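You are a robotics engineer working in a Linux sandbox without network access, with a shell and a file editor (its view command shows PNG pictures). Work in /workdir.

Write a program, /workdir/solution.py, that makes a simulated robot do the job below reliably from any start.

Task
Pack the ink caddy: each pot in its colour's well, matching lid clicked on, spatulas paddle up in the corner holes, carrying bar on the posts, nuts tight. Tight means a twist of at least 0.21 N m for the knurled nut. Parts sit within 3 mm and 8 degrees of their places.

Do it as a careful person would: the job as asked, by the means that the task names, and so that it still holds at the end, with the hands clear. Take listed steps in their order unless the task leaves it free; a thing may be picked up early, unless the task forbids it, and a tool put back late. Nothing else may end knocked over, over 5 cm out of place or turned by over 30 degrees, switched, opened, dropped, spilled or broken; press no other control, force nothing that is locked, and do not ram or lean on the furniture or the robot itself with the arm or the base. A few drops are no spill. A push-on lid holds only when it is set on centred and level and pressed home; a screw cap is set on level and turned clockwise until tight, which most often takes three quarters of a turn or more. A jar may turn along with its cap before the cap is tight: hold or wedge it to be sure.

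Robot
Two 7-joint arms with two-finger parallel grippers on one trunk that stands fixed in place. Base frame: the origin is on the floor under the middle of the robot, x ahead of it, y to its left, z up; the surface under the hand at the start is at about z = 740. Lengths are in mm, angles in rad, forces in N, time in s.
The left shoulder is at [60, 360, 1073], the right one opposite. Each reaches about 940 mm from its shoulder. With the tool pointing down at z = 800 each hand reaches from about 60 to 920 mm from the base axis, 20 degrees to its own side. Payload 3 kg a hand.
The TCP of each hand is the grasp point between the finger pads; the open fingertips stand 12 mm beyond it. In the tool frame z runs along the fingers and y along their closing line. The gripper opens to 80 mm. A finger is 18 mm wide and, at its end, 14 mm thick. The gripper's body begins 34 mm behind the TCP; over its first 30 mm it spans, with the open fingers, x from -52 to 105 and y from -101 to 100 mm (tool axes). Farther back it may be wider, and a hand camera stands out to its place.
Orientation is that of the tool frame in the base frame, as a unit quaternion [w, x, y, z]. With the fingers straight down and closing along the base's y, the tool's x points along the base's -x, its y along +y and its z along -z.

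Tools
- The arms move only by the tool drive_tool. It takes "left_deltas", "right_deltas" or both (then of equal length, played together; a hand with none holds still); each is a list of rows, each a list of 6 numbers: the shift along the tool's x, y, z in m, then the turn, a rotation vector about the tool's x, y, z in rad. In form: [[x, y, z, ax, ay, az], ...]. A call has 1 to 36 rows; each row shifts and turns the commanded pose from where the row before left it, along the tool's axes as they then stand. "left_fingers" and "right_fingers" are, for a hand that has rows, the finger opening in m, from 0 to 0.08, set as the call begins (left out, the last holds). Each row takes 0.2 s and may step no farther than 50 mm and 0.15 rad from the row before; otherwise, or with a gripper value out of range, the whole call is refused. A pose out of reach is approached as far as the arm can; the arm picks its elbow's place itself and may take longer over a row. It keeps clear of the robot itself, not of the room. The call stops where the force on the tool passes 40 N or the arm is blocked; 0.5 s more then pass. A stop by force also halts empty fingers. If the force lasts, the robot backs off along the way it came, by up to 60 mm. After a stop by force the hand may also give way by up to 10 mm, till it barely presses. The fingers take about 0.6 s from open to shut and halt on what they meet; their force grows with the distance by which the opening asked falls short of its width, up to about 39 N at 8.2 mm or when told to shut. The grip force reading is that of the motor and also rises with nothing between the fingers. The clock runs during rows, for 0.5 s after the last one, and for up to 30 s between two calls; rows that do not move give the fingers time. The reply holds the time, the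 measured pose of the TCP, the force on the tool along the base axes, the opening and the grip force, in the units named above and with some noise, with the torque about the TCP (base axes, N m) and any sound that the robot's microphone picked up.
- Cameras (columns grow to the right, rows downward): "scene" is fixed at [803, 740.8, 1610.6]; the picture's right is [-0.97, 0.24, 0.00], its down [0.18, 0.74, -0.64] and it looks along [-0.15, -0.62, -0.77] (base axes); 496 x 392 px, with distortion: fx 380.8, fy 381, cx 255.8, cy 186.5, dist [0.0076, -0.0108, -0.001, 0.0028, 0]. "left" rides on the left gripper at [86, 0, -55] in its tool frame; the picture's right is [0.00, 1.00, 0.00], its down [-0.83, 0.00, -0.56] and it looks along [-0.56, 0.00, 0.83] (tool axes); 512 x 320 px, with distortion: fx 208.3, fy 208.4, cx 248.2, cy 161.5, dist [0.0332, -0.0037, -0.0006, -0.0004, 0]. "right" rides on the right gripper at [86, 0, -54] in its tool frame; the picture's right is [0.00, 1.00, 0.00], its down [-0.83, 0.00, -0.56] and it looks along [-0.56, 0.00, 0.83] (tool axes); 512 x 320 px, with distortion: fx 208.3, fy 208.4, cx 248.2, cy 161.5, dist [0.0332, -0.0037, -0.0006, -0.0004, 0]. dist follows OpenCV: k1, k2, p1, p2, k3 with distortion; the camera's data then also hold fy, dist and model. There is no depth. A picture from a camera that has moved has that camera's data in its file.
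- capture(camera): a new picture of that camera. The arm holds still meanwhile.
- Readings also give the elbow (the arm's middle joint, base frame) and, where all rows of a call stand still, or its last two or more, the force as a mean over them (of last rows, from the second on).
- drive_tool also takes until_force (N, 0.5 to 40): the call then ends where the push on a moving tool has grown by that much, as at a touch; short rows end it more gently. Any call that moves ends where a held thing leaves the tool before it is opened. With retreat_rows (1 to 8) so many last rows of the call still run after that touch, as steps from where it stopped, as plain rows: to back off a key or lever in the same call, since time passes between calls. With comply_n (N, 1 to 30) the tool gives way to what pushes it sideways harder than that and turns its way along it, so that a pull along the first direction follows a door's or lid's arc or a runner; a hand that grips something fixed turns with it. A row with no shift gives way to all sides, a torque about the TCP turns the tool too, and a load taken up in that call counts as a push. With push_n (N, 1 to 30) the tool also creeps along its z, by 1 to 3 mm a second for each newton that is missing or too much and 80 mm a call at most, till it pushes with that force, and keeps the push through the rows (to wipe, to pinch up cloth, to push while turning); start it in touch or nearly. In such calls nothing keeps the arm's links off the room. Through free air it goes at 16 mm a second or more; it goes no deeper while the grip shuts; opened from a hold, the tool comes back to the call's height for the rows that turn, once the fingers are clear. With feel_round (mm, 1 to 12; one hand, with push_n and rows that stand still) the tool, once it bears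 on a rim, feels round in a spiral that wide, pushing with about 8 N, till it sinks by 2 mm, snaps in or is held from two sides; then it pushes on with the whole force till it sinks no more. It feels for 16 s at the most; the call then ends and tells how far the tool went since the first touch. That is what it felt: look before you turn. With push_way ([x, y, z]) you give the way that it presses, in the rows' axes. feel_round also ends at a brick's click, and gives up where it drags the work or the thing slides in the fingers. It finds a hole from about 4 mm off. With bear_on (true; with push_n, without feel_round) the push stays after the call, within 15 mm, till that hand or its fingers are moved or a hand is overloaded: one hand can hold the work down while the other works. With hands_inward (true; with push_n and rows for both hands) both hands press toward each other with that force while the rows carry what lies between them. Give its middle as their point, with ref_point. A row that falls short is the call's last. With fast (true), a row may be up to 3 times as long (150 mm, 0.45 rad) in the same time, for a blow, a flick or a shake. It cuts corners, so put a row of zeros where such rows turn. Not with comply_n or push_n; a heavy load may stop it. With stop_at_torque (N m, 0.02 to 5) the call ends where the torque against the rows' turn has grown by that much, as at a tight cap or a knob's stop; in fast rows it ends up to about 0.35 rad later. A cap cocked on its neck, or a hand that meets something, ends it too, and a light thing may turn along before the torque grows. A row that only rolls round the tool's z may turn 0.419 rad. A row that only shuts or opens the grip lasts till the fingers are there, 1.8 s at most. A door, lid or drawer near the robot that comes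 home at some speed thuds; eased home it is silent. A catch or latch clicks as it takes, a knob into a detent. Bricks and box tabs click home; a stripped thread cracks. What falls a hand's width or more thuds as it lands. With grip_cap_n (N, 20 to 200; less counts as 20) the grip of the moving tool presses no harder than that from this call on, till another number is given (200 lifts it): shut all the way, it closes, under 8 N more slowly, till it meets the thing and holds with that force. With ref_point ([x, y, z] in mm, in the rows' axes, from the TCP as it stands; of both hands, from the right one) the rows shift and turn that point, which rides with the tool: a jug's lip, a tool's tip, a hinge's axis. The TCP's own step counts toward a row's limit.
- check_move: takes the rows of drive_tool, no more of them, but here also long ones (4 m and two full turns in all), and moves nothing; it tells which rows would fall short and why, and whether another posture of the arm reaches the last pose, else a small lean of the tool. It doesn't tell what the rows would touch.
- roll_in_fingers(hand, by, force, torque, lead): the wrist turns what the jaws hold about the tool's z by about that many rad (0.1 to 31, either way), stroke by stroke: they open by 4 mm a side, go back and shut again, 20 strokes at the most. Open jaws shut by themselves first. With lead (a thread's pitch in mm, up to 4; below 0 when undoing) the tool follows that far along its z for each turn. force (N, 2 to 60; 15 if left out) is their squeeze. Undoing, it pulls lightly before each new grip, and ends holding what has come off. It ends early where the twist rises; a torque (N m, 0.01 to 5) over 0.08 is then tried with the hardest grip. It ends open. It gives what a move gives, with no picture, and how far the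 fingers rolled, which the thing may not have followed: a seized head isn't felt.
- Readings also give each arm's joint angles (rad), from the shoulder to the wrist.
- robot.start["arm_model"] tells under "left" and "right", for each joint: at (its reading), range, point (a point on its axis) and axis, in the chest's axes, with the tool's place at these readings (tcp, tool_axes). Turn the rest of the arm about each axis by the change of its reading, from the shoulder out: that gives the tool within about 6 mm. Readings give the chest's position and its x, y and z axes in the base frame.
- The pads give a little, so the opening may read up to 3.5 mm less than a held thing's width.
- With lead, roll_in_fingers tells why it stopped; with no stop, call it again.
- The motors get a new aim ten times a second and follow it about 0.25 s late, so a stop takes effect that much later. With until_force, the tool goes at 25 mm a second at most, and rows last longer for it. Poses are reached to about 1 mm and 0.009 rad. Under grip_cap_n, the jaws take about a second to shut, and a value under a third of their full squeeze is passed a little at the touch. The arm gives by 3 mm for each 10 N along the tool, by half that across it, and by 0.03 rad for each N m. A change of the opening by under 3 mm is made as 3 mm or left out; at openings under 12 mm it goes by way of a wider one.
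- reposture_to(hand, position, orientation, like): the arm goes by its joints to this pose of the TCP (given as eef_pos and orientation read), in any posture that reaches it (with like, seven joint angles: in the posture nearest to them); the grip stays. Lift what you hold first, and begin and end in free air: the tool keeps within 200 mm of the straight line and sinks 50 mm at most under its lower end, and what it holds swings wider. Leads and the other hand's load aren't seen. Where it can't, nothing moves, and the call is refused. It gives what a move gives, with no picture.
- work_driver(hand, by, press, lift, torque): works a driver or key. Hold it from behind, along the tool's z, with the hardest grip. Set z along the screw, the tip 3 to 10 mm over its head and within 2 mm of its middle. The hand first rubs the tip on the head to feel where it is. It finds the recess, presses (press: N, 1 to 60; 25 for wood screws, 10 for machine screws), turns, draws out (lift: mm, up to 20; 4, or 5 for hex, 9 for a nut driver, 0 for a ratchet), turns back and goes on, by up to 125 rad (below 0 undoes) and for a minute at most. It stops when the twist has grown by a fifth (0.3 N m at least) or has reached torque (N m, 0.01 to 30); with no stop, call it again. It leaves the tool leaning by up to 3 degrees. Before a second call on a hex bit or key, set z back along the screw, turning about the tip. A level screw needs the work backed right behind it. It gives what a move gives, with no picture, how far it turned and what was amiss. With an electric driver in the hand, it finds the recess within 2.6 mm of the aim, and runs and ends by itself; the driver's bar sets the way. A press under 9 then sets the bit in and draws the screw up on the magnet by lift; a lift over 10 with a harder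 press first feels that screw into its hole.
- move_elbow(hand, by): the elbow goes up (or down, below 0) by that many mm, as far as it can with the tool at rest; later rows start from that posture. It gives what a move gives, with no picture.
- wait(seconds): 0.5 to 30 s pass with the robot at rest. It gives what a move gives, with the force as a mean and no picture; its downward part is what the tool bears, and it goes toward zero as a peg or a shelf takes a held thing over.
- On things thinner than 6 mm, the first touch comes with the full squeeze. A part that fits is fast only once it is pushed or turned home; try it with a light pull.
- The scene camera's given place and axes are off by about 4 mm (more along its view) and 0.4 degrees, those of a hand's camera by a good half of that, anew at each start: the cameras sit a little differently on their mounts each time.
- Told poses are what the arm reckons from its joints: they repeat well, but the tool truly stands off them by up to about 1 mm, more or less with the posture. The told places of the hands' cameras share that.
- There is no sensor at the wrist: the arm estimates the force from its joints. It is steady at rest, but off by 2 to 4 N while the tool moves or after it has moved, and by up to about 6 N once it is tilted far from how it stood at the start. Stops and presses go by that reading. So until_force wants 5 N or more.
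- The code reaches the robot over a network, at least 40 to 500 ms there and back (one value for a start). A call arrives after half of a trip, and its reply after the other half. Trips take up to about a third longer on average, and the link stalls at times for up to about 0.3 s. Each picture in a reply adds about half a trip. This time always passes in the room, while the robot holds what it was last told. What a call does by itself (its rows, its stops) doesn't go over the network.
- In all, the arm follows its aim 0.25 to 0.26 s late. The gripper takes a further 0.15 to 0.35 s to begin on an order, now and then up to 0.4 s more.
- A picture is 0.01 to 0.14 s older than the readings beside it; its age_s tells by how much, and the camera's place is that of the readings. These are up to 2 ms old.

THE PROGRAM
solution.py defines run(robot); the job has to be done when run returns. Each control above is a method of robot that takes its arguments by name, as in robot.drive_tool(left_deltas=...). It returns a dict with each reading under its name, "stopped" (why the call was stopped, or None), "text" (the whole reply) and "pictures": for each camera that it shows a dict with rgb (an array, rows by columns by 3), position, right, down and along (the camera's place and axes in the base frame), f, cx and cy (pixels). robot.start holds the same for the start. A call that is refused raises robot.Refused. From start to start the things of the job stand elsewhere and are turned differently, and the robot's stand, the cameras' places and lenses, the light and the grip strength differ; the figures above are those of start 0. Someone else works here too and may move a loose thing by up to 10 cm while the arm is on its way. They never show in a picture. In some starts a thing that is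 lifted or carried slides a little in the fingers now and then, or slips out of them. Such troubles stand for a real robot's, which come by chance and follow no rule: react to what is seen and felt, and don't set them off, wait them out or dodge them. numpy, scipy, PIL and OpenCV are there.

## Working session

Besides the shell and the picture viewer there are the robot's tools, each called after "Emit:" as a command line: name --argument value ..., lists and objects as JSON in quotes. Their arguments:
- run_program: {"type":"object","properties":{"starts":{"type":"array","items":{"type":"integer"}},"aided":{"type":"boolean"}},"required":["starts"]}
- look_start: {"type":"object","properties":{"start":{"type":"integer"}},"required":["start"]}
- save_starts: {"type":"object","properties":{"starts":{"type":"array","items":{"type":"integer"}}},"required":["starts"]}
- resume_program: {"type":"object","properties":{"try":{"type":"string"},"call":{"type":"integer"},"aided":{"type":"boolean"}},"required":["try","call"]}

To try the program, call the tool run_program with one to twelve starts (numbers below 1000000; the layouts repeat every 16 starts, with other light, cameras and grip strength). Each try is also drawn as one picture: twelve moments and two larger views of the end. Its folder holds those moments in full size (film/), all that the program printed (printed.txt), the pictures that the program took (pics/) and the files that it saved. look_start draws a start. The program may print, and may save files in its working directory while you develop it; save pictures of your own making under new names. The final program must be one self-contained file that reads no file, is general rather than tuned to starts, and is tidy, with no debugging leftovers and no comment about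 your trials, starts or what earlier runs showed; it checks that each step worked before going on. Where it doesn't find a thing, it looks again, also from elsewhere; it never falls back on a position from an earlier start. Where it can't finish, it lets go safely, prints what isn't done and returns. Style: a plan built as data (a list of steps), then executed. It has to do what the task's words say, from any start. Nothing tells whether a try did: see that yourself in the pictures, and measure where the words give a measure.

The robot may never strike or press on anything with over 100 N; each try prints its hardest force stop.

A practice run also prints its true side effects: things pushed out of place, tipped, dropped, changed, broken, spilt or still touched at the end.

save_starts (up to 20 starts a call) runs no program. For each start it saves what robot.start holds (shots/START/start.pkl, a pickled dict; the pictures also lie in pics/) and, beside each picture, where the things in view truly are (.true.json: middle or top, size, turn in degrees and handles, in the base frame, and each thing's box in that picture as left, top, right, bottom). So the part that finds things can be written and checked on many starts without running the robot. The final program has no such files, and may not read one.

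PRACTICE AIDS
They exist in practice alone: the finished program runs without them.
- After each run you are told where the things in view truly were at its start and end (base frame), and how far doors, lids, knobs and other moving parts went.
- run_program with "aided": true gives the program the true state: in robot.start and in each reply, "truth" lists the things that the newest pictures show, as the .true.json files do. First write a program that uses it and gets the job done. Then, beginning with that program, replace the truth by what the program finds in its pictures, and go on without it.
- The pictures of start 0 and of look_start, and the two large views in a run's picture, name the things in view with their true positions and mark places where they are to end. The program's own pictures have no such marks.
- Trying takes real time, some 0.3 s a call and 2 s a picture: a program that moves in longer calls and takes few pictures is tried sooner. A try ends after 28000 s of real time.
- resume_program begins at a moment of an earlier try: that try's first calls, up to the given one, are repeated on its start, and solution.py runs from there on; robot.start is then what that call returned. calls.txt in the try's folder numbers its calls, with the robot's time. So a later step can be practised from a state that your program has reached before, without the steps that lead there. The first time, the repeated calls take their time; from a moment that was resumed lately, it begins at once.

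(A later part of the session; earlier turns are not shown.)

Emit:
run_program --starts '[215,216,217,218,219,220,221,222,223,224,225,226]'

```text
start 215: the program ran to its end; ended at 1208 s after 423 calls; force stops 0; side effects: none; picture: runs/027_start215/film.png
truly, at the start (base frame, mm): red ink pot middle [691.0, 239.0, 777.0], turned 66.0 degrees; yellow ink pot middle [490.0, 230.0, 777.0], turned -114.0 degrees; blue ink pot middle [736.0, 332.0, 777.0], turned 12.0 degrees; green ink pot middle [615.0, 235.0, 777.0], turned -106.0 degrees; black ink pot middle [779.0, 258.0, 777.0], turned -98.0 degrees; pink ink pot middle [639.0, 320.0, 777.0], turned -5.0 degrees; pot spatula middle [566.0, 405.0, 810.0], turned -90.0 degrees; pot spatula middle [641.0, 405.0, 810.0], turned -90.0 degrees; pot spatula middle [566.0, -390.0, 810.0], turned -90.0 degrees; pot spatula middle [641.0, -390.0, 810.0], turned -90.0 degrees; carrying bar middle [783.0, 10.0, 765.0], turned -90.0 degrees; red lid middle [522.0, -277.0, 758.0], turned -171.0 degrees; yellow lid middle [719.0, -305.0, 758.0], turned 86.0 degrees; blue lid middle [487.0, -193.0, 758.0], turned 161.0 degrees; green lid middle [581.0, -201.0, 758.0], turned 89.0 degrees; black lid middle [604.0, -284.0, 758.0], turned 103.0 degrees
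truly, at the end (base frame, mm): red ink pot middle [695.0, 83.0, 783.0], turned 95.0 degrees; yellow ink pot middle [696.0, 11.0, 783.0], turned -133.0 degrees; blue ink pot middle [694.0, -63.0, 783.0], turned -48.0 degrees; green ink pot middle [615.0, 84.0, 783.0], turned -116.0 degrees; black ink pot middle [615.0, 10.0, 783.0], turned -129.0 degrees; pink ink pot middle [615.0, -63.0, 783.0], turned -16.0 degrees; pot spatula middle [590.0, 146.0, 816.0], turned -90.0 degrees; pot spatula middle [713.0, 146.0, 816.0], turned -92.0 degrees; pot spatula middle [588.0, -125.0, 816.0], turned -90.0 degrees; pot spatula middle [711.0, -125.0, 816.0], turned -90.0 degrees; carrying bar middle [650.0, 10.0, 849.0], turned -90.0 degrees; red lid middle [695.0, 83.0, 806.0], turned -141.0 degrees; yellow lid middle [696.0, 11.0, 806.0], turned 117.0 degrees; blue lid middle [694.0, -63.0, 806.0], turned 153.0 degrees; green lid middle [615.0, 84.0, 806.0], turned 109.0 degrees; black lid middle [615.0, 10.0, 806.0], turned 123.0 degrees
The caddy is packed.

start 216: the program ran to its end; ended at 1333 s after 445 calls; force stops 0; side effects: none; picture: runs/027_start216/film.png
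truly, at the start (base frame, mm): red ink pot middle [771.0, 305.0, 777.0], turned 92.0 degrees; yellow ink pot middle [503.0, 210.0, 777.0], turned 6.0 degrees; blue ink pot middle [621.0, 370.0, 777.0], turned -90.0 degrees; green ink pot middle [518.0, 302.0, 777.0], turned -74.0 degrees; black ink pot middle [621.0, 285.0, 777.0], turned -90.0 degrees; pink ink pot middle [554.0, 374.0, 777.0], turned 83.0 degrees; pot spatula middle [566.0, 455.0, 810.0], turned -90.0 degrees; pot spatula middle [641.0, 455.0, 810.0], turned -90.0 degrees; pot spatula middle [566.0, -340.0, 810.0], turned -90.0 degrees; pot spatula middle [641.0, -340.0, 810.0], turned -90.0 degrees; carrying bar middle [783.0, 60.0, 765.0], turned -90.0 degrees; red lid middle [531.0, -253.0, 758.0], turned -90.0 degrees; yellow lid middle [711.0, -253.0, 758.0], turned -90.0 degrees; blue lid middle [531.0, -165.0, 758.0], turned -90.0 degrees; green lid middle [621.0, -165.0, 758.0], turned -90.0 degrees; black lid middle [621.0, -253.0, 758.0], turned -90.0 degrees
truly, at the end (base frame, mm): red ink pot middle [696.0, 133.0, 783.0], turned 112.0 degrees; yellow ink pot middle [695.0, 61.0, 783.0], turned 25.0 degrees; blue ink pot middle [694.0, -14.0, 783.0], turned -101.0 degrees; green ink pot middle [615.0, 134.0, 783.0], turned -84.0 degrees; black ink pot middle [614.0, 60.0, 783.0], turned -110.0 degrees; pink ink pot middle [615.0, -13.0, 783.0], turned 43.0 degrees; pot spatula middle [590.0, 196.0, 816.0], turned -90.0 degrees; pot spatula middle [712.0, 196.0, 816.0], turned -91.0 degrees; pot spatula middle [589.0, -76.0, 816.0], turned -90.0 degrees; pot spatula middle [712.0, -76.0, 816.0], turned -90.0 degrees; carrying bar middle [650.0, 59.0, 849.0], turned -90.0 degrees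; red lid middle [696.0, 133.0, 806.0], turned -20.0 degrees; yellow lid middle [695.0, 61.0, 806.0], turned -70.0 degrees; blue lid middle [694.0, -14.0, 806.0], turned -100.0 degrees; green lid middle [615.0, 134.0, 806.0], turned -71.0 degrees; black lid middle [614.0, 60.0, 806.0], turned -60.0 degrees
The caddy is packed.

start 217: the program ran to its end; ended at 1369 s after 504 calls; force stops 1, the hardest at 40 N; side effects: none; picture: runs/027_start217/film.png
truly, at the start (base frame, mm): red ink pot middle [747.0, 243.0, 777.0], turned -117.0 degrees; yellow ink pot middle [568.0, 223.0, 777.0], turned -55.0 degrees; blue ink pot middle [671.0, 320.0, 777.0], turned -90.0 degrees; green ink pot middle [774.0, 319.0, 777.0], turned -157.0 degrees; black ink pot middle [671.0, 235.0, 777.0], turned -90.0 degrees; pink ink pot middle [553.0, 332.0, 777.0], turned 66.0 degrees; pot spatula middle [616.0, 405.0, 810.0], turned -90.0 degrees; pot spatula middle [691.0, 405.0, 810.0], turned -90.0 degrees; pot spatula middle [616.0, -390.0, 810.0], turned -90.0 degrees; pot spatula middle [691.0, -390.0, 810.0], turned -90.0 degrees; carrying bar middle [833.0, 10.0, 765.0], turned -90.0 degrees; red lid middle [532.0, -258.0, 758.0], turned -99.0 degrees; yellow lid middle [825.0, -307.0, 758.0], turned -65.0 degrees; blue lid middle [534.0, -169.0, 758.0], turned 167.0 degrees; green lid middle [671.0, -215.0, 758.0], turned -90.0 degrees; black lid middle [671.0, -303.0, 758.0], turned -90.0 degrees
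truly, at the end (base frame, mm): red ink pot middle [746.0, 84.0, 783.0], turned -157.0 degrees; yellow ink pot middle [746.0, 12.0, 783.0], turned -15.0 degrees; blue ink pot middle [746.0, -63.0, 783.0], turned -140.0 degrees; green ink pot middle [665.0, 86.0, 783.0], turned 144.0 degrees; black ink pot middle [665.0, 11.0, 783.0], turned -110.0 degrees; pink ink pot middle [666.0, -62.0, 783.0], turned 36.0 degrees; pot spatula middle [640.0, 147.0, 816.0], turned -90.0 degrees; pot spatula middle [763.0, 146.0, 816.0], turned -90.0 degrees; pot spatula middle [639.0, -126.0, 816.0], turned -90.0 degrees; pot spatula middle [763.0, -124.0, 816.0], turned -90.0 degrees; carrying bar middle [701.0, 11.0, 849.0], turned -90.0 degrees; red lid middle [746.0, 84.0, 806.0], turned -76.0 degrees; yellow lid middle [746.0, 12.0, 806.0], turned -36.0 degrees; blue lid middle [746.0, -63.0, 806.0], turned 167.0 degrees; green lid middle [665.0, 86.0, 806.0], turned -70.0 degrees; black lid middle [665.0, 11.0, 806.0], turned -79.0 degrees
The caddy is packed.

start 218: the program ran to its end; ended at 1326 s after 467 calls; force stops 0; side effects: none; picture: runs/027_start218/film.png
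truly, at the start (base frame, mm): red ink pot middle [868.0, 402.0, 777.0], turned 67.0 degrees; yellow ink pot middle [607.0, 327.0, 777.0], turned -83.0 degrees; blue ink pot middle [721.0, 470.0, 777.0], turned -90.0 degrees; green ink pot middle [811.0, 470.0, 777.0], turned -90.0 degrees; black ink pot middle [703.0, 400.0, 777.0], turned 135.0 degrees; pink ink pot middle [594.0, 474.0, 777.0], turned 75.0 degrees; pot spatula middle [666.0, 555.0, 810.0], turned -90.0 degrees; pot spatula middle [741.0, 555.0, 810.0], turned -90.0 degrees; pot spatula middle [666.0, -240.0, 810.0], turned -90.0 degrees; pot spatula middle [741.0, -240.0, 810.0], turned -90.0 degrees; carrying bar middle [883.0, 160.0, 765.0], turned -90.0 degrees; red lid middle [615.0, -143.0, 758.0], turned -33.0 degrees; yellow lid middle [811.0, -153.0, 758.0], turned -90.0 degrees; blue lid middle [606.0, -43.0, 758.0], turned -139.0 degrees; green lid middle [721.0, -65.0, 758.0], turned -90.0 degrees; black lid middle [721.0, -153.0, 758.0], turned -90.0 degrees
truly, at the end (base frame, mm): red ink pot middle [796.0, 233.0, 783.0], turned 107.0 degrees; yellow ink pot middle [795.0, 160.0, 783.0], turned -73.0 degrees; blue ink pot middle [795.0, 86.0, 783.0], turned -130.0 degrees; green ink pot middle [716.0, 234.0, 783.0], turned -110.0 degrees; black ink pot middle [716.0, 160.0, 783.0], turned 114.0 degrees; pink ink pot middle [716.0, 86.0, 783.0], turned 26.0 degrees; pot spatula middle [690.0, 297.0, 816.0], turned -90.0 degrees; pot spatula middle [813.0, 296.0, 816.0], turned -90.0 degrees; pot spatula middle [689.0, 24.0, 816.0], turned -90.0 degrees; pot spatula middle [812.0, 25.0, 816.0], turned -90.0 degrees; carrying bar middle [752.0, 160.0, 849.0], turned -90.0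 degrees; red lid middle [796.0, 233.0, 806.0], turned -64.0 degrees; yellow lid middle [795.0, 160.0, 806.0], turned -90.0 degrees; blue lid middle [795.0, 86.0, 806.0], turned -159.0 degrees; green lid middle [716.0, 234.0, 806.0], turned -90.0 degrees; black lid middle [716.0, 160.0, 806.0], turned 1.0 degrees
The caddy is packed.

start 219: the program ran to its end; ended at 1281 s after 439 calls; force stops 0; side effects: none; picture: runs/027_start219/film.png
truly, at the start (base frame, mm): red ink pot middle [801.0, 351.0, 777.0], turned -159.0 degrees; yellow ink pot middle [572.0, 284.0, 777.0], turned 100.0 degrees; blue ink pot middle [693.0, 406.0, 777.0], turned 39.0 degrees; green ink pot middle [778.0, 433.0, 777.0], turned 164.0 degrees; black ink pot middle [671.0, 335.0, 777.0], turned -90.0 degrees; pink ink pot middle [549.0, 406.0, 777.0], turned 130.0 degrees; pot spatula middle [616.0, 505.0, 810.0], turned -90.0 degrees; pot spatula middle [691.0, 505.0, 810.0], turned -90.0 degrees; pot spatula middle [616.0, -290.0, 810.0], turned -90.0 degrees; pot spatula middle [691.0, -290.0, 810.0], turned -90.0 degrees; carrying bar middle [833.0, 110.0, 765.0], turned -90.0 degrees; red lid middle [581.0, -203.0, 758.0], turned -90.0 degrees; yellow lid middle [804.0, -216.0, 758.0], turned 120.0 degrees; blue lid middle [557.0, -93.0, 758.0], turned 126.0 degrees; green lid middle [671.0, -115.0, 758.0], turned -90.0 degrees; black lid middle [661.0, -213.0, 758.0], turned 149.0 degrees
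truly, at the end (base frame, mm): red ink pot middle [745.0, 184.0, 783.0], turned -169.0 degrees; yellow ink pot middle [745.0, 110.0, 783.0], turned 89.0 degrees; blue ink pot middle [745.0, 36.0, 783.0], turned 8.0 degrees; green ink pot middle [666.0, 184.0, 783.0], turned 154.0 degrees; black ink pot middle [666.0, 111.0, 783.0], turned -111.0 degrees; pink ink pot middle [666.0, 37.0, 783.0], turned 102.0 degrees; pot spatula middle [639.0, 246.0, 816.0], turned -91.0 degrees; pot spatula middle [763.0, 246.0, 816.0], turned -92.0 degrees; pot spatula middle [763.0, -26.0, 816.0], turned -91.0 degrees; carrying bar middle [701.0, 110.0, 849.0], turned -90.0 degrees; red lid middle [745.0, 184.0, 806.0], turned -140.0 degrees; yellow lid middle [745.0, 110.0, 806.0], turned -130.0 degrees; blue lid middle [745.0, 36.0, 806.0], turned 156.0 degrees; green lid middle [666.0, 184.0, 806.0], turned -70.0 degrees; black lid middle [666.0, 111.0, 806.0], turned 169.0 degrees; pink lid middle [666.0, 37.0, 806.0], turned -80.0 degrees
The caddy is packed.

start 220: the program ran to its end; ended at 1171 s after 414 calls; force stops 0; side effects: none; picture: runs/027_start220/film.png
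truly, at the start (base frame, mm): red ink pot middle [721.0, 333.0, 777.0], turned -86.0 degrees; yellow ink pot middle [506.0, 325.0, 777.0], turned 3.0 degrees; blue ink pot middle [728.0, 413.0, 777.0], turned -54.0 degrees; green ink pot middle [499.0, 246.0, 777.0], turned -61.0 degrees; black ink pot middle [617.0, 364.0, 777.0], turned -120.0 degrees; pink ink pot middle [531.0, 420.0, 777.0], turned -90.0 degrees; pot spatula middle [566.0, 505.0, 810.0], turned -90.0 degrees; pot spatula middle [641.0, 505.0, 810.0], turned -90.0 degrees; pot spatula middle [566.0, -290.0, 810.0], turned -90.0 degrees; pot spatula middle [641.0, -290.0, 810.0], turned -90.0 degrees; carrying bar middle [783.0, 110.0, 765.0], turned -90.0 degrees; red lid middle [484.0, -199.0, 758.0], turned -56.0 degrees; yellow lid middle [711.0, -203.0, 758.0], turned -90.0 degrees; blue lid middle [531.0, -115.0, 758.0], turned -90.0 degrees; green lid middle [621.0, -115.0, 758.0], turned -90.0 degrees; black lid middle [621.0, -203.0, 758.0], turned -90.0 degrees
truly, at the end (base frame, mm): red ink pot middle [695.0, 185.0, 783.0], turned -106.0 degrees; yellow ink pot middle [695.0, 111.0, 783.0], turned -17.0 degrees; blue ink pot middle [696.0, 38.0, 783.0], turned -85.0 degrees; green ink pot middle [616.0, 184.0, 783.0], turned -52.0 degrees; black ink pot middle [615.0, 112.0, 783.0], turned -140.0 degrees; pink ink pot middle [615.0, 37.0, 783.0], turned -140.0 degrees; pot spatula middle [590.0, 246.0, 816.0], turned -90.0 degrees; pot spatula middle [713.0, 246.0, 816.0], turned -90.0 degrees; pot spatula middle [589.0, -25.0, 816.0], turned -90.0 degrees; pot spatula middle [714.0, -26.0, 816.0], turned -89.0 degrees; carrying bar middle [651.0, 111.0, 849.0], turned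 -90.0 degrees; red lid middle [695.0, 185.0, 806.0], turned -70.0 degrees; yellow lid middle [695.0, 111.0, 806.0], turned -70.0 degrees; blue lid middle [696.0, 38.0, 806.0], turned -100.0 degrees; green lid middle [616.0, 184.0, 806.0], turned -70.0 degrees; black lid middle [615.0, 112.0, 806.0], turned -70.0 degrees
The caddy is packed.

start 221: the program ran to its end; ended at 1338 s after 478 calls; force stops 0; side effects: none; picture: runs/027_start221/film.png
truly, at the start (base frame, mm): red ink pot middle [751.0, 289.0, 777.0], turned 56.0 degrees; yellow ink pot middle [568.0, 349.0, 777.0], turned 61.0 degrees; blue ink pot middle [685.0, 388.0, 777.0], turned -69.0 degrees; green ink pot middle [803.0, 375.0, 777.0], turned 109.0 degrees; black ink pot middle [671.0, 285.0, 777.0], turned -90.0 degrees; pink ink pot middle [537.0, 206.0, 777.0], turned 155.0 degrees; pot spatula middle [616.0, 455.0, 810.0], turned -90.0 degrees; pot spatula middle [691.0, 455.0, 810.0], turned -90.0 degrees; pot spatula middle [616.0, -340.0, 810.0], turned -90.0 degrees; pot spatula middle [691.0, -340.0, 810.0], turned -90.0 degrees; carrying bar middle [833.0, 60.0, 765.0], turned -90.0 degrees; red lid middle [554.0, -260.0, 758.0], turned 156.0 degrees; yellow lid middle [761.0, -253.0, 758.0], turned -90.0 degrees; blue lid middle [547.0, -173.0, 758.0], turned 95.0 degrees; green lid middle [671.0, -165.0, 758.0], turned -90.0 degrees; black lid middle [671.0, -253.0, 758.0], turned -90.0 degrees
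truly, at the end (base frame, mm): red ink pot middle [745.0, 135.0, 783.0], turned 97.0 degrees; yellow ink pot middle [746.0, 62.0, 783.0], turned 62.0 degrees; blue ink pot middle [745.0, -14.0, 783.0], turned -130.0 degrees; green ink pot middle [666.0, 134.0, 783.0], turned 90.0 degrees; black ink pot middle [666.0, 62.0, 783.0], turned -111.0 degrees; pink ink pot middle [665.0, -13.0, 783.0], turned 135.0 degrees; pot spatula middle [639.0, 197.0, 816.0], turned -90.0 degrees; pot spatula middle [763.0, 197.0, 816.0], turned -90.0 degrees; pot spatula middle [639.0, -75.0, 816.0], turned -90.0 degrees; pot spatula middle [763.0, -75.0, 816.0], turned -90.0 degrees; carrying bar middle [702.0, 61.0, 849.0], turned -90.0 degrees; red lid middle [745.0, 135.0, 806.0], turned 174.0 degrees; yellow lid middle [746.0, 62.0, 806.0], turned 20.0 degrees; blue lid middle [745.0, -14.0, 806.0], turned 105.0 degrees; green lid middle [666.0, 134.0, 806.0], turned -70.0 degrees; black lid middle [666.0, 62.0, 806.0], turned -69.0 degrees
The caddy is packed.

start 222: the program ran to its end; ended at 1170 s after 428 calls; force stops 0; side effects: none; picture: runs/027_start222/film.png
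truly, at the start (base frame, mm): red ink pot middle [761.0, 385.0, 777.0], turned -90.0 degrees; yellow ink pot middle [549.0, 319.0, 777.0], turned 154.0 degrees; blue ink pot middle [671.0, 470.0, 777.0], turned -90.0 degrees; green ink pot middle [744.0, 485.0, 777.0], turned 138.0 degrees; black ink pot middle [649.0, 398.0, 777.0], turned 20.0 degrees; pink ink pot middle [543.0, 443.0, 777.0], turned -179.0 degrees; pot spatula middle [616.0, 555.0, 810.0], turned -90.0 degrees; pot spatula middle [691.0, 555.0, 810.0], turned -90.0 degrees; pot spatula middle [616.0, -240.0, 810.0], turned -90.0 degrees; pot spatula middle [691.0, -240.0, 810.0], turned -90.0 degrees; carrying bar middle [833.0, 160.0, 765.0], turned -90.0 degrees; red lid middle [531.0, -132.0, 758.0], turned -93.0 degrees; yellow lid middle [765.0, -165.0, 758.0], turned 108.0 degrees; blue lid middle [559.0, -27.0, 758.0], turned -132.0 degrees; green lid middle [671.0, -65.0, 758.0], turned -90.0 degrees; black lid middle [671.0, -153.0, 758.0], turned -90.0 degrees
truly, at the end (base frame, mm): red ink pot middle [746.0, 233.0, 783.0], turned -99.0 degrees; yellow ink pot middle [745.0, 161.0, 783.0], turned 145.0 degrees; blue ink pot middle [745.0, 86.0, 783.0], turned -129.0 degrees; green ink pot middle [665.0, 233.0, 783.0], turned 118.0 degrees; black ink pot middle [665.0, 160.0, 783.0], turned -1.0 degrees; pink ink pot middle [666.0, 86.0, 783.0], turned 142.0 degrees; pot spatula middle [639.0, 296.0, 816.0], turned -90.0 degrees; pot spatula middle [763.0, 295.0, 816.0], turned -90.0 degrees; pot spatula middle [639.0, 23.0, 816.0], turned -88.0 degrees; carrying bar middle [701.0, 160.0, 849.0], turned -90.0 degrees; red lid middle [746.0, 233.0, 806.0], turned -53.0 degrees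; yellow lid middle [745.0, 161.0, 806.0], turned -153.0 degrees; blue lid middle [745.0, 86.0, 806.0], turned -132.0 degrees; green lid middle [665.0, 233.0, 806.0], turned -70.0 degrees; black lid middle [665.0, 160.0, 806.0], turned -70.0 degrees; pink lid middle [666.0, 86.0, 806.0], turned -30.0 degrees
The caddy is packed.

start 223: the program ran to its end; ended at 1245 s after 442 calls; force stops 0; side effects: none; picture: runs/027_start223/film.png
truly, at the start (base frame, mm): red ink pot middle [481.0, 163.0, 777.0], turned -24.0 degrees; yellow ink pot middle [481.0, 280.0, 777.0], turned -34.0 degrees; blue ink pot middle [653.0, 362.0, 777.0], turned -159.0 degrees; green ink pot middle [759.0, 366.0, 777.0], turned 176.0 degrees; black ink pot middle [580.0, 292.0, 777.0], turned 11.0 degrees; pink ink pot middle [531.0, 370.0, 777.0], turned -90.0 degrees; pot spatula middle [566.0, 455.0, 810.0], turned -90.0 degrees; pot spatula middle [641.0, 455.0, 810.0], turned -90.0 degrees; pot spatula middle [566.0, -340.0, 810.0], turned -90.0 degrees; pot spatula middle [641.0, -340.0, 810.0], turned -90.0 degrees; carrying bar middle [783.0, 60.0, 765.0], turned -90.0 degrees; red lid middle [531.0, -253.0, 758.0], turned -90.0 degrees; yellow lid middle [691.0, -166.0, 758.0], turned -8.0 degrees; blue lid middle [748.0, -265.0, 758.0], turned 103.0 degrees; green lid middle [578.0, -152.0, 758.0], turned 118.0 degrees; black lid middle [608.0, -251.0, 758.0], turned 10.0 degrees
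truly, at the end (base frame, mm): red ink pot middle [696.0, 134.0, 783.0], turned -75.0 degrees; yellow ink pot middle [696.0, 62.0, 783.0], turned -44.0 degrees; blue ink pot middle [695.0, -13.0, 783.0], turned 172.0 degrees; pot spatula middle [589.0, 196.0, 816.0], turned -91.0 degrees; pot spatula middle [713.0, 197.0, 816.0], turned -90.0 degrees; carrying bar middle [651.0, 60.0, 849.0], turned -90.0 degrees; red lid middle [696.0, 134.0, 806.0], turned -60.0 degrees; yellow lid middle [696.0, 62.0, 806.0], turned 42.0 degrees; blue lid middle [695.0, -13.0, 806.0], turned 113.0 degrees; green lid middle [616.0, 135.0, 806.0], turned 137.0 degrees; knurled nut middle [651.0, 197.0, 863.0], turned -1.0 degrees; ink caddy middle [651.0, 61.0, 809.0], turned -90.0 degrees; caddy board middle [641.0, 60.0, 755.0], turned -90.0 degrees; red t-shirt middle [460.0, -637.0, 766.0], its own corners (two of the hem, then the upper outer ends) [[453.0, -655.0, 741.0], [511.0, -621.0, 741.0], [547.0, -599.0, 745.0], [387.0, -703.0, 741.0]], the middle of its top edge [575.0, -636.0, 741.0], 24% lying open
The caddy is packed.

start 224: the program ran to its end; ended at 1282 s after 448 calls; force stops 0; side effects: none; picture: runs/027_start224/film.png
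truly, at the start (base frame, mm): red ink pot middle [811.0, 335.0, 777.0], turned -90.0 degrees; yellow ink pot middle [631.0, 335.0, 777.0], turned -90.0 degrees; blue ink pot middle [756.0, 405.0, 777.0], turned -40.0 degrees; green ink pot middle [874.0, 408.0, 777.0], turned -54.0 degrees; black ink pot middle [721.0, 335.0, 777.0], turned -90.0 degrees; pink ink pot middle [616.0, 424.0, 777.0], turned -11.0 degrees; pot spatula middle [666.0, 505.0, 810.0], turned -90.0 degrees; pot spatula middle [741.0, 505.0, 810.0], turned -90.0 degrees; pot spatula middle [666.0, -290.0, 810.0], turned -90.0 degrees; pot spatula middle [741.0, -290.0, 810.0], turned -90.0 degrees; carrying bar middle [883.0, 110.0, 765.0], turned -90.0 degrees; red lid middle [631.0, -203.0, 758.0], turned -90.0 degrees; yellow lid middle [866.0, -203.0, 758.0], turned 85.0 degrees; blue lid middle [594.0, -125.0, 758.0], turned -149.0 degrees; green lid middle [721.0, -115.0, 758.0], turned -90.0 degrees; black lid middle [721.0, -203.0, 758.0], turned -90.0 degrees
truly, at the end (base frame, mm): red ink pot middle [796.0, 182.0, 783.0], turned -50.0 degrees; yellow ink pot middle [795.0, 110.0, 783.0], turned -110.0 degrees; blue ink pot middle [796.0, 36.0, 783.0], turned -50.0 degrees; green ink pot middle [715.0, 183.0, 783.0], turned -14.0 degrees; black ink pot middle [715.0, 110.0, 783.0], turned -110.0 degrees; pink ink pot middle [716.0, 36.0, 783.0], turned -51.0 degrees; pot spatula middle [689.0, 245.0, 816.0], turned -90.0 degrees; pot spatula middle [813.0, 246.0, 816.0], turned -90.0 degrees; pot spatula middle [689.0, -27.0, 816.0], turned -90.0 degrees; pot spatula middle [814.0, -27.0, 816.0], turned -90.0 degrees; carrying bar middle [751.0, 109.0, 849.0], turned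 -90.0 degrees; red lid middle [796.0, 182.0, 806.0], turned -1.0 degrees; yellow lid middle [795.0, 110.0, 806.0], turned 164.0 degrees; blue lid middle [796.0, 36.0, 806.0], turned -169.0 degrees; green lid middle [715.0, 183.0, 806.0], turned -107.0 degrees; black lid middle [715.0, 110.0, 806.0], turned -83.0 degrees
The caddy is packed.

start 225: the program ran to its end; ended at 1181 s after 423 calls; force stops 0; side effects: none; picture: runs/027_start225/film.png
truly, at the start (base frame, mm): red ink pot middle [557.0, 210.0, 777.0], turned -78.0 degrees; yellow ink pot middle [581.0, 335.0, 777.0], turned -90.0 degrees; blue ink pot middle [826.0, 401.0, 777.0], turned 106.0 degrees; green ink pot middle [741.0, 416.0, 777.0], turned -5.0 degrees; black ink pot middle [648.0, 314.0, 777.0], turned -2.0 degrees; pink ink pot middle [584.0, 409.0, 777.0], turned 11.0 degrees; pot spatula middle [616.0, 505.0, 810.0], turned -90.0 degrees; pot spatula middle [691.0, 505.0, 810.0], turned -90.0 degrees; pot spatula middle [616.0, -290.0, 810.0], turned -90.0 degrees; pot spatula middle [691.0, -290.0, 810.0], turned -90.0 degrees; carrying bar middle [833.0, 110.0, 765.0], turned -90.0 degrees; red lid middle [558.0, -197.0, 758.0], turned -173.0 degrees; yellow lid middle [761.0, -203.0, 758.0], turned -90.0 degrees; blue lid middle [581.0, -115.0, 758.0], turned -90.0 degrees; green lid middle [671.0, -115.0, 758.0], turned -90.0 degrees; black lid middle [671.0, -203.0, 758.0], turned -90.0 degrees
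truly, at the end (base frame, mm): red ink pot middle [745.0, 184.0, 783.0], turned -78.0 degrees; yellow ink pot middle [745.0, 112.0, 783.0], turned -109.0 degrees; blue ink pot middle [745.0, 38.0, 783.0], turned 86.0 degrees; green ink pot middle [665.0, 185.0, 783.0], turned -4.0 degrees; black ink pot middle [665.0, 111.0, 783.0], turned -21.0 degrees; pink ink pot middle [665.0, 38.0, 783.0], turned -19.0 degrees; pot spatula middle [639.0, 247.0, 816.0], turned -89.0 degrees; pot spatula middle [762.0, 247.0, 816.0], turned -91.0 degrees; pot spatula middle [638.0, -25.0, 816.0], turned -90.0 degrees; pot spatula middle [762.0, -25.0, 816.0], turned -91.0 degrees; carrying bar middle [701.0, 111.0, 849.0], turned -90.0 degrees; red lid middle [745.0, 184.0, 806.0], turned -144.0 degrees; yellow lid middle [745.0, 112.0, 806.0], turned -61.0 degrees; blue lid middle [745.0, 38.0, 806.0], turned -91.0 degrees; green lid middle [665.0, 185.0, 806.0], turned -40.0 degrees; black lid middle [665.0, 111.0, 806.0], turned -69.0 degrees
The caddy is packed.

start 226: the program ran to its end; ended at 1337 s after 438 calls; force stops 0; side effects: none; picture: runs/027_start226/film.png
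truly, at the start (base frame, mm): red ink pot middle [811.0, 285.0, 777.0], turned -90.0 degrees; yellow ink pot middle [603.0, 226.0, 777.0], turned 162.0 degrees; blue ink pot middle [699.0, 360.0, 777.0], turned -91.0 degrees; green ink pot middle [811.0, 370.0, 777.0], turned -90.0 degrees; black ink pot middle [721.0, 285.0, 777.0], turned -90.0 degrees; pink ink pot middle [594.0, 293.0, 777.0], turned -92.0 degrees; pot spatula middle [666.0, 455.0, 810.0], turned -90.0 degrees; pot spatula middle [741.0, 455.0, 810.0], turned -90.0 degrees; pot spatula middle [666.0, -340.0, 810.0], turned -90.0 degrees; pot spatula middle [741.0, -340.0, 810.0], turned -90.0 degrees; carrying bar middle [883.0, 60.0, 765.0], turned -90.0 degrees; red lid middle [631.0, -253.0, 758.0], turned -90.0 degrees; yellow lid middle [861.0, -259.0, 758.0], turned 4.0 degrees; blue lid middle [649.0, -171.0, 758.0], turned 100.0 degrees; green lid middle [721.0, -165.0, 758.0], turned -90.0 degrees; black lid middle [721.0, -253.0, 758.0], turned -90.0 degrees
truly, at the end (base frame, mm): red ink pot middle [796.0, 134.0, 783.0], turned -170.0 degrees; yellow ink pot middle [794.0, 61.0, 783.0], turned 151.0 degrees; blue ink pot middle [795.0, -13.0, 783.0], turned 159.0 degrees; green ink pot middle [715.0, 135.0, 783.0], turned -90.0 degrees; black ink pot middle [715.0, 61.0, 783.0], turned -110.0 degrees; pink ink pot middle [716.0, -13.0, 783.0], turned -112.0 degrees; pot spatula middle [689.0, 196.0, 816.0], turned -90.0 degrees; pot spatula middle [813.0, 196.0, 816.0], turned -90.0 degrees; pot spatula middle [690.0, -75.0, 816.0], turned -90.0 degrees; pot spatula middle [813.0, -75.0, 816.0], turned -90.0 degrees; carrying bar middle [751.0, 61.0, 849.0], turned -90.0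 degrees; red lid middle [796.0, 134.0, 806.0], turned 10.0 degrees; yellow lid middle [794.0, 61.0, 806.0], turned 64.0 degrees; blue lid middle [795.0, -13.0, 806.0], turned -120.0 degrees; green lid middle [715.0, 135.0, 806.0], turned -70.0 degrees; black lid middle [715.0, 61.0, 806.0], turned -66.0 degrees
The caddy is packed.
```

```bash
cd /workdir && cat dev/ends.py; cat dev/cams.py; ls runs/027_start217 runs/027_start217/film; python3 dev/ends.py 027 "(-6,-1)"; python3 -c "
import cv2;print(cv2.imread('/workdir/view/a.png').shape)"
```

```text
import sys,glob,cv2,os,numpy as np
run=sys.argv[1]; ims=[]
for d in sorted(glob.glob(f'runs/{run}_start*')):
    fs=[f for k,f in sorted((int(os.path.basename(f).split('_')[0]),f) for f in glob.glob(f'{d}/pics/*.png')) if k]
    for j in eval(sys.argv[2]):
        im=cv2.imread(fs[j])[:260,40:472]; cv2.putText(im,d[-3:]+f' {j}',(4,14),0,0.5,(0,255,255),1); ims.append(im)
cols=4
while len(ims)%cols: ims.append(np.zeros_like(ims[0]))
cv2.imwrite('view/a.png',np.vstack([np.hstack(ims[i:i+cols]) for i in range(0,len(ims),cols)]))
"""cams.py RUN from [to]: capture list of a clean run with the TCP under each camera"""
import json,glob,os,sys,numpy as np
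run=sys.argv[1]; lo=int(sys.argv[2]); hi=int(sys.argv[3]) if len(sys.argv)>3 else 10**6
calls=[l.split() for l in open(f'runs/{run}/calls.txt')]; caps=[c for c in calls if c[-1]=='capture']
fs=sorted((int(os.path.basename(f).split('_')[0]),f) for f in glob.glob(f'runs/{run}/pics/*.json') if 'true' not in f); fs=[f for f in fs if f[0]]
out=[]
for c,(k,f) in zip(caps,fs):
    d=json.load(open(f)); r,dn,al=(np.array(d[x]) for x in('right','down','along'))
    x=-.83*dn-.56*al; z=-.56*dn+.83*al; tcp=np.array(d['position'])-86*x+54.5*z
    if lo<=int(c[0])<=hi: out.append(f"{c[0]}{f.split('_')[-1][0]} t{float(c[1]):.0f} [{tcp[0]:.0f} {tcp[1]:.0f} {tcp[2]:.0f}] l{np.degrees(np.arccos(min(1,-z[2]/np.linalg.norm(z)))):.0f}")
print(' | '.join(out)); print('rolls',[c[0] for c in calls if c[-1] not in('drive_tool','capture') and lo<=int(c[0])<=hi])
runs/027_start217:
calls.txt
film
film.png
pics
printed.txt
solution.py

runs/027_start217/film:
00_0s.png
01_43s.png
02_99s.png
03_143s.png
04_200s.png
05_281s.png
06_439s.png
07_607s.png
08_812s.png
09_979s.png
10_1152s.png
11_1369s.png
(1560, 1728, 3)
```

View /workdir/runs/027_start223/film.png

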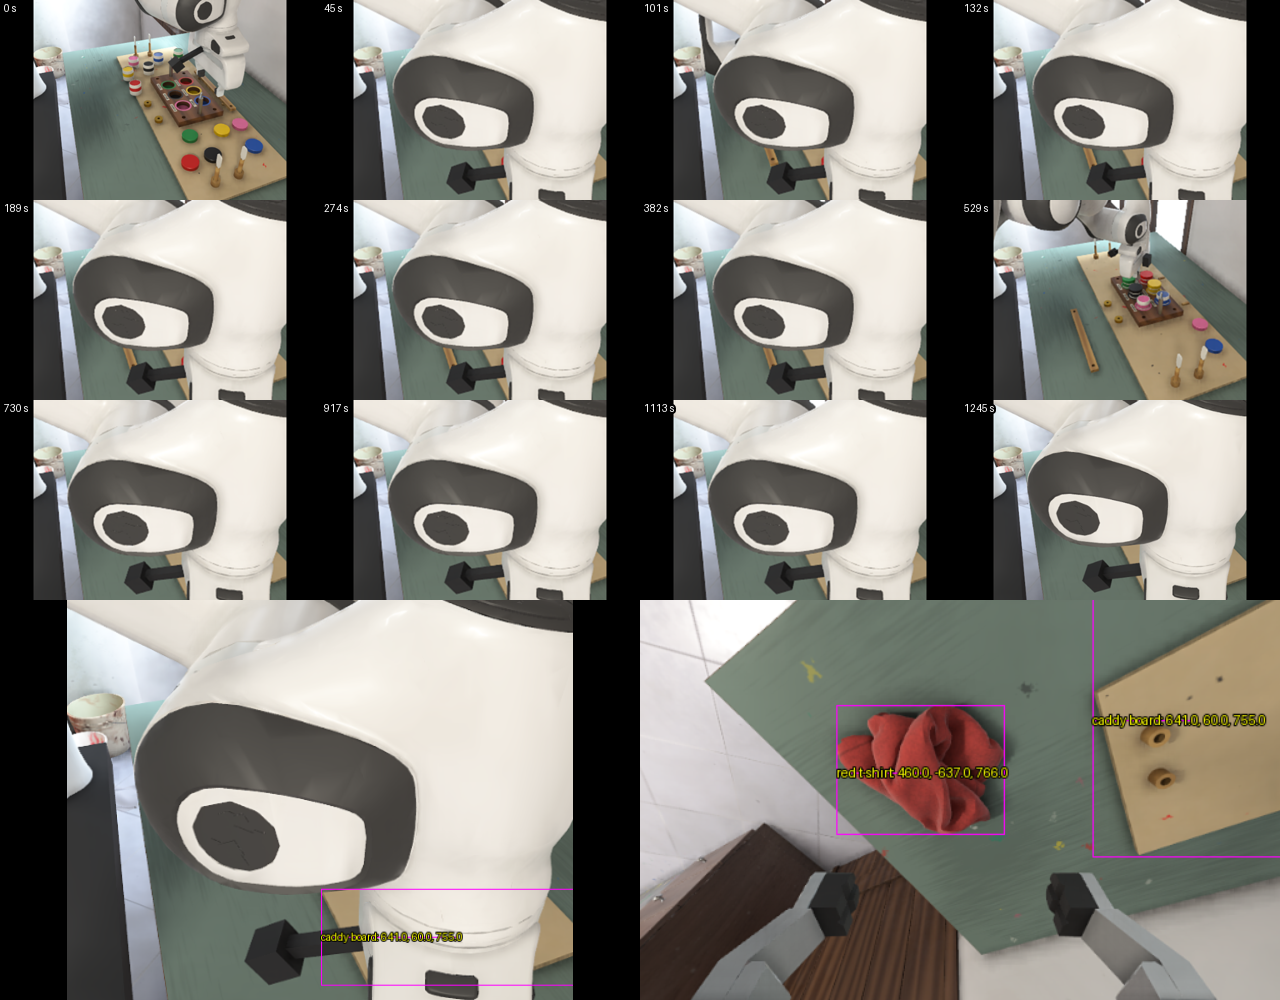

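View /workdir/view/a.png

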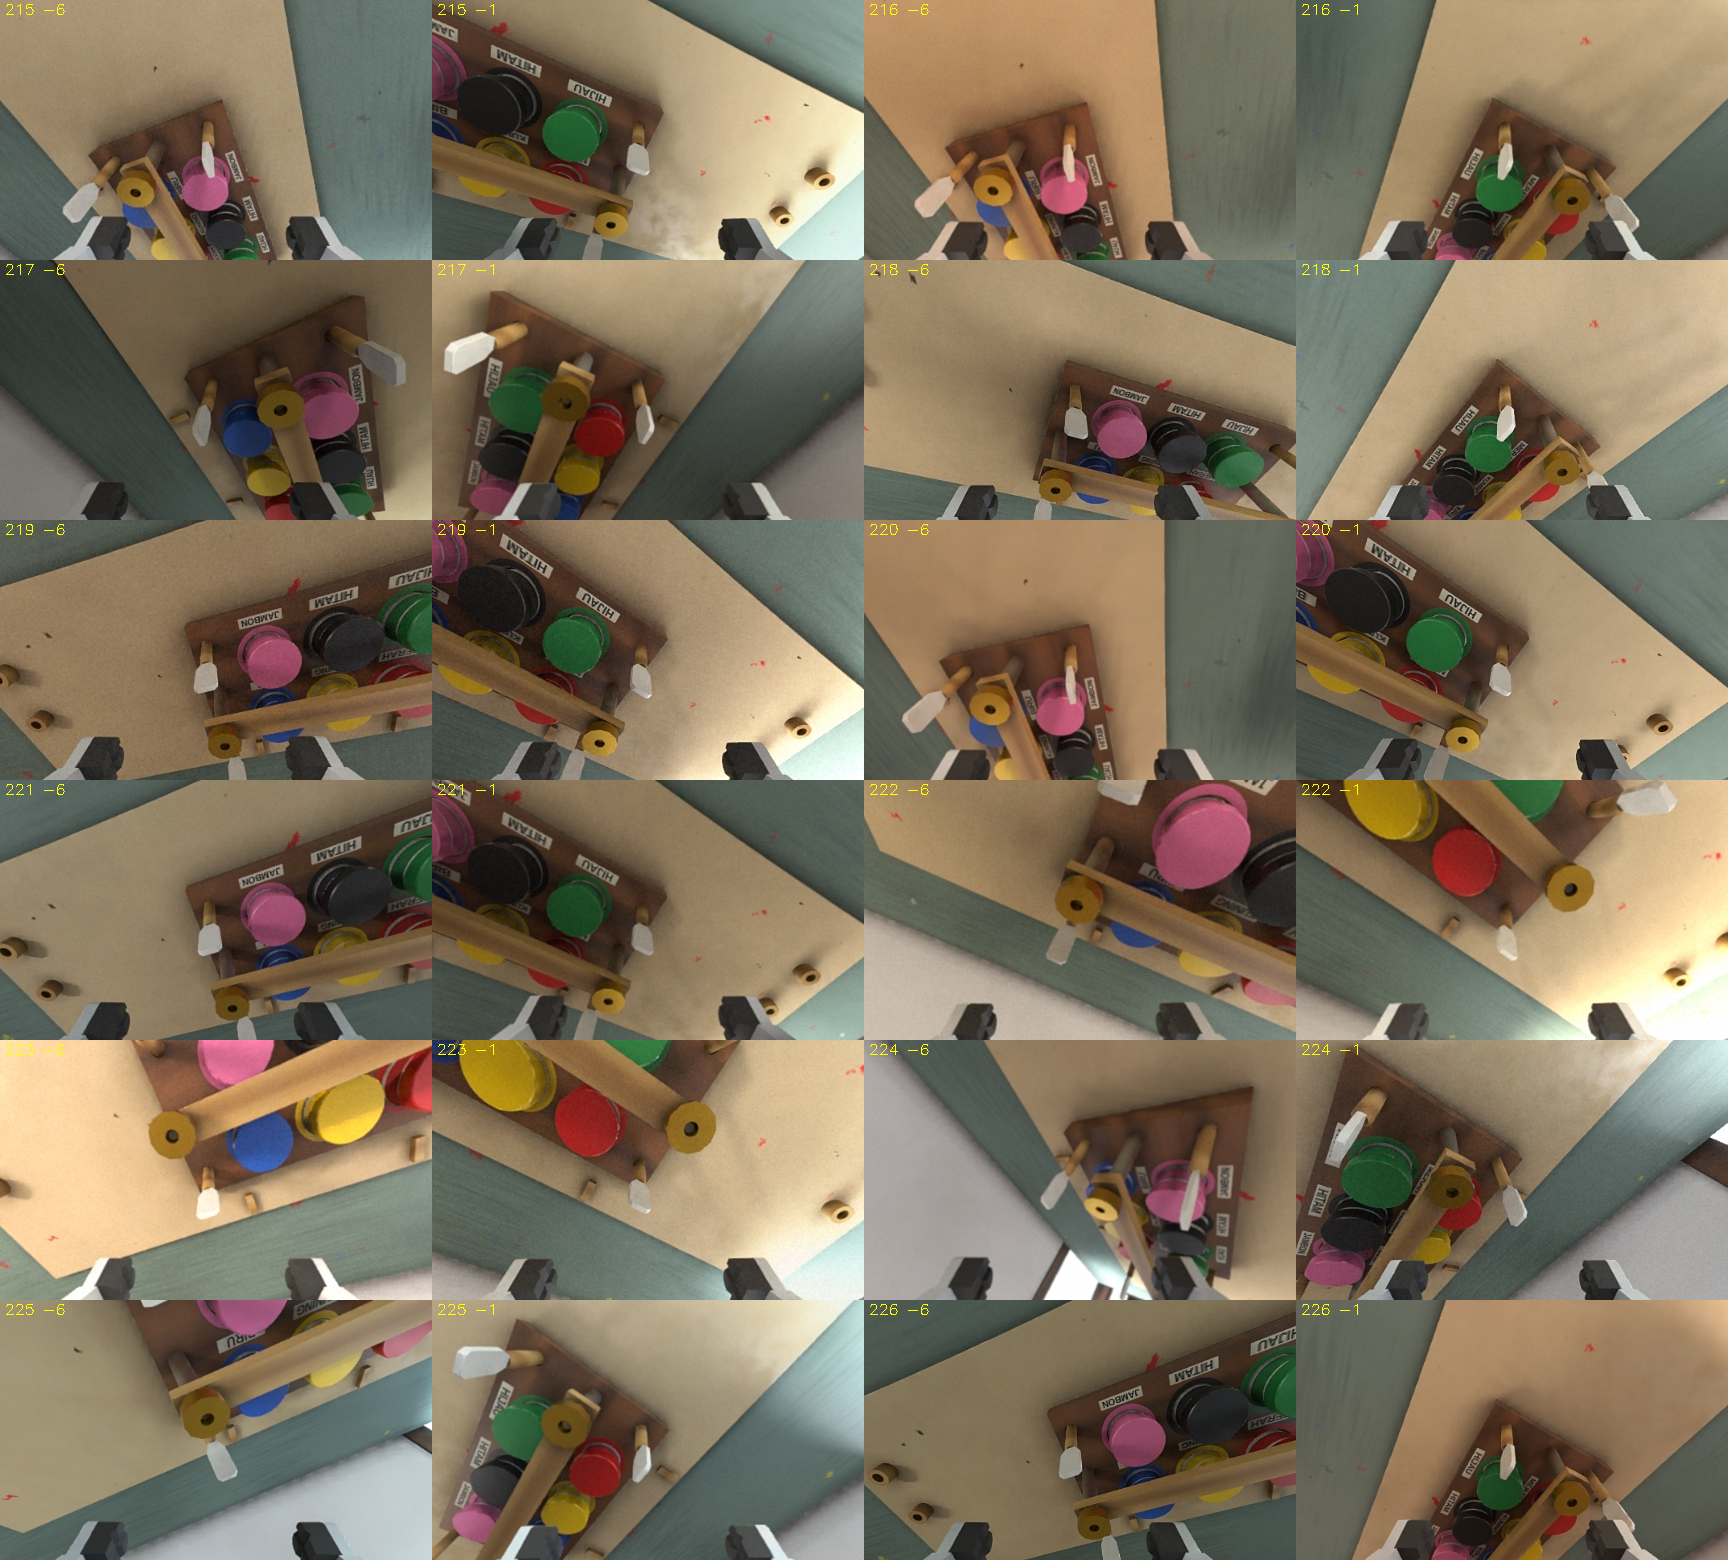

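```bash
cd /workdir && for s in 215 216 217 218 219 220 221 222 223 224 225 226; do echo "== $s"; python3 dev/cams.py 027_start$s 41 | head -1 | tr '|' '\n' | awk '{z=$5; gsub(/\]/,"",z); if (z+0>945) printf "%s ", $0}'; echo; done; python3 dev/cams.py 027_start217 41
```

```text
== 215
 95l t206 [773 259 994] l5   97l t209 [774 258 992] l5   99l t213 [773 259 993] l7  
== 216
 269l t554 [652 60 976] l6   272r t562 [641 -343 990] l6   274r t566 [640 -338 991] l6   276r t570 [639 -341 991] l6   278r t586 [638 -419 992] l6   280r t590 [640 -419 991] l6   282r t594 [640 -421 991] l6  
== 217
 103l t215 [692 15 977] l3   105l t218 [582 82 994] l6   107l t222 [583 81 994] l6   109l t225 [582 81 993] l6   139l t274 [693 14 977] l3   257l t506 [691 16 975] l3   260r t513 [673 -303 992] l6   262r t518 [671 -299 991] l6   264r t521 [671 -300 992] l6  
== 218
 141r t300 [714 -64 990] l5   143r t304 [717 -65 991] l5   145r t308 [717 -66 992] l7  
== 219
 65l t148 [549 406 994] l5   67l t152 [549 408 993] l6   69l t155 [549 407 992] l6  
== 220

== 221
 287l t584 [700 61 977] l6   290r t591 [616 -339 991] l6   292r t594 [615 -338 992] l6   294r t598 [614 -337 992] l6   296r t614 [689 -418 992] l6   298r t618 [690 -418 992] l5   300r t622 [689 -419 992] l6   318l t676 [703 61 979] l6   321r t681 [616 -337 991] l6   323r t685 [616 -338 992] l6   325r t689 [615 -338 992] l5   327r t705 [688 -418 992] l6   329r t708 [690 -418 992] l5   331r t712 [689 -419 993] l6  
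== 222

== 223
 118l t257 [651 60 976] l6   120l t260 [537 226 994] l6   122l t264 [536 226 993] l6   124l t268 [536 226 993] l6  
== 224
42l t102 [737 115 977] l2   44l t105 [749 151 992] l30   46l t109 [749 149 994] l29   48l t113 [748 150 992] l37  
== 225
 110l t221 [740 415 993] l6   112l t225 [741 416 993] l6   114l t228 [740 416 993] l6  
== 226
 234r t544 [760 -197 991] l31   236r t548 [763 -198 993] l22   238r t552 [762 -198 992] l23  
45l t106 [391 164 823] l0 | 48l t112 [553 332 860] l0 | 55l t126 [665 -64 830] l0 | 60l t133 [665 -64 865] l0 | 63l t143 [671 320 861] l8 | 70l t158 [746 -65 831] l8 | 75l t166 [745 -64 866] l8 | 78l t172 [672 235 859] l0 | 85l t186 [666 10 831] l1 | 90l t193 [665 11 867] l1 | 93l t199 [569 222 859] l0 | 103l t215 [692 15 977] l3 | 105l t218 [582 82 994] l6 | 107l t222 [583 81 994] l6 | 109l t225 [582 81 993] l6 | 111l t232 [561 126 914] l6 | 113l t236 [563 126 914] l6 | 115l t239 [562 127 914] l6 | 118l t245 [563 126 860] l0 | 129l t262 [468 88 796] l0 | 132l t264 [467 88 810] l1 | 137l t270 [466 89 861] l1 | 139l t274 [693 14 977] l3 | 142l t280 [775 319 859] l0 | 149l t294 [665 84 829] l1 | 154l t302 [666 83 864] l1 | 157l t308 [747 242 860] l0 | 164l t319 [746 84 830] l0 | 169l t328 [745 83 865] l0 | 172l t334 [467 87 847] l0 | 179l t346 [746 10 831] l1 | 184l t354 [745 9 866] l1 | 187l t362 [532 -255 833] l0 | 194l t376 [745 82 836] l1 | 199l t383 [745 83 881] l0 | 208r t408 [672 -213 831] l0 | 215r t422 [666 85 834] l0 | 220r t429 [665 87 879] l1 | 228r t448 [825 -304 831] l0 | 235r t461 [746 13 834] l0 | 240r t468 [745 14 880] l1 | 248r t488 [672 -300 832] l0 | 257l t506 [691 16 975] l3 | 260r t513 [673 -303 992] l6 | 262r t518 [671 -299 991] l6 | 264r t521 [671 -300 992] l6 | 266r t527 [667 -233 911] l6 | 268r t530 [668 -234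 912] l6 | 270r t534 [667 -235 911] l6 | 273r t542 [667 -235 830] l0 | 280r t554 [667 9 836] l0 | 283r t558 [665 12 821] l0 | 285r t559 [665 11 835] l0 | 290r t566 [665 13 879] l0 | 298r t585 [535 -168 831] l0 | 305r t596 [747 -63 835] l0 | 310r t604 [746 -63 879] l0 | 318r t622 [775 -212 831] l0 | 325r t636 [665 -62 834] l0 | 330r t643 [666 -62 879] l0 | 337r t658 [617 -388 919] l1 | 344r t670 [640 -122 889] l0 | 349r t678 [639 -124 924] l1 | 351r t680 [692 -388 917] l0 | 358r t693 [764 -123 889] l1 | 363r t701 [764 -123 924] l1 | 366l t708 [616 405 919] l0 | 373l t720 [640 148 892] l1 | 378l t728 [641 147 926] l1 | 380l t730 [691 406 920] l0 | 387l t742 [765 146 892] l1 | 392l t751 [765 146 926] l1 | 395l t759 [391 164 821] l0 | 402l t770 [702 72 894] l0 | 407l t778 [702 71 925] l0 | 410l t816 [510 -24 831] l35 | 413l t853 [510 -31 828] l19 | 420l t868 [551 -33 778] l56 | 425l t874 [550 -34 833] l56 | 428l t883 [555 -33 832] l0 | 435l t897 [703 146 894] l0 | 454l t1093 [702 147 940] l0 | 458r t1108 [466 -150 820] l0 | 465r t1120 [702 -126 892] l0 | 486r t1336 [702 -123 939] l0 | 488r t1338 [639 -124 941] l6 | 490r t1342 [640 -122 941] l6 | 492r t1344 [742 -128 940] l7 | 494r t1348 [742 -129 941] l7 | 497l t1356 [640 151 942] l6 | 499l t1360 [641 149 942] l6 | 501l t1364 [750 150 943] l5 | 503l t1367 [749 150 943] l5
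rolls ['438', '440', '442', '444', '446', '448', '450', '468', '470', '472', '474', '476', '478', '480', '482']
```

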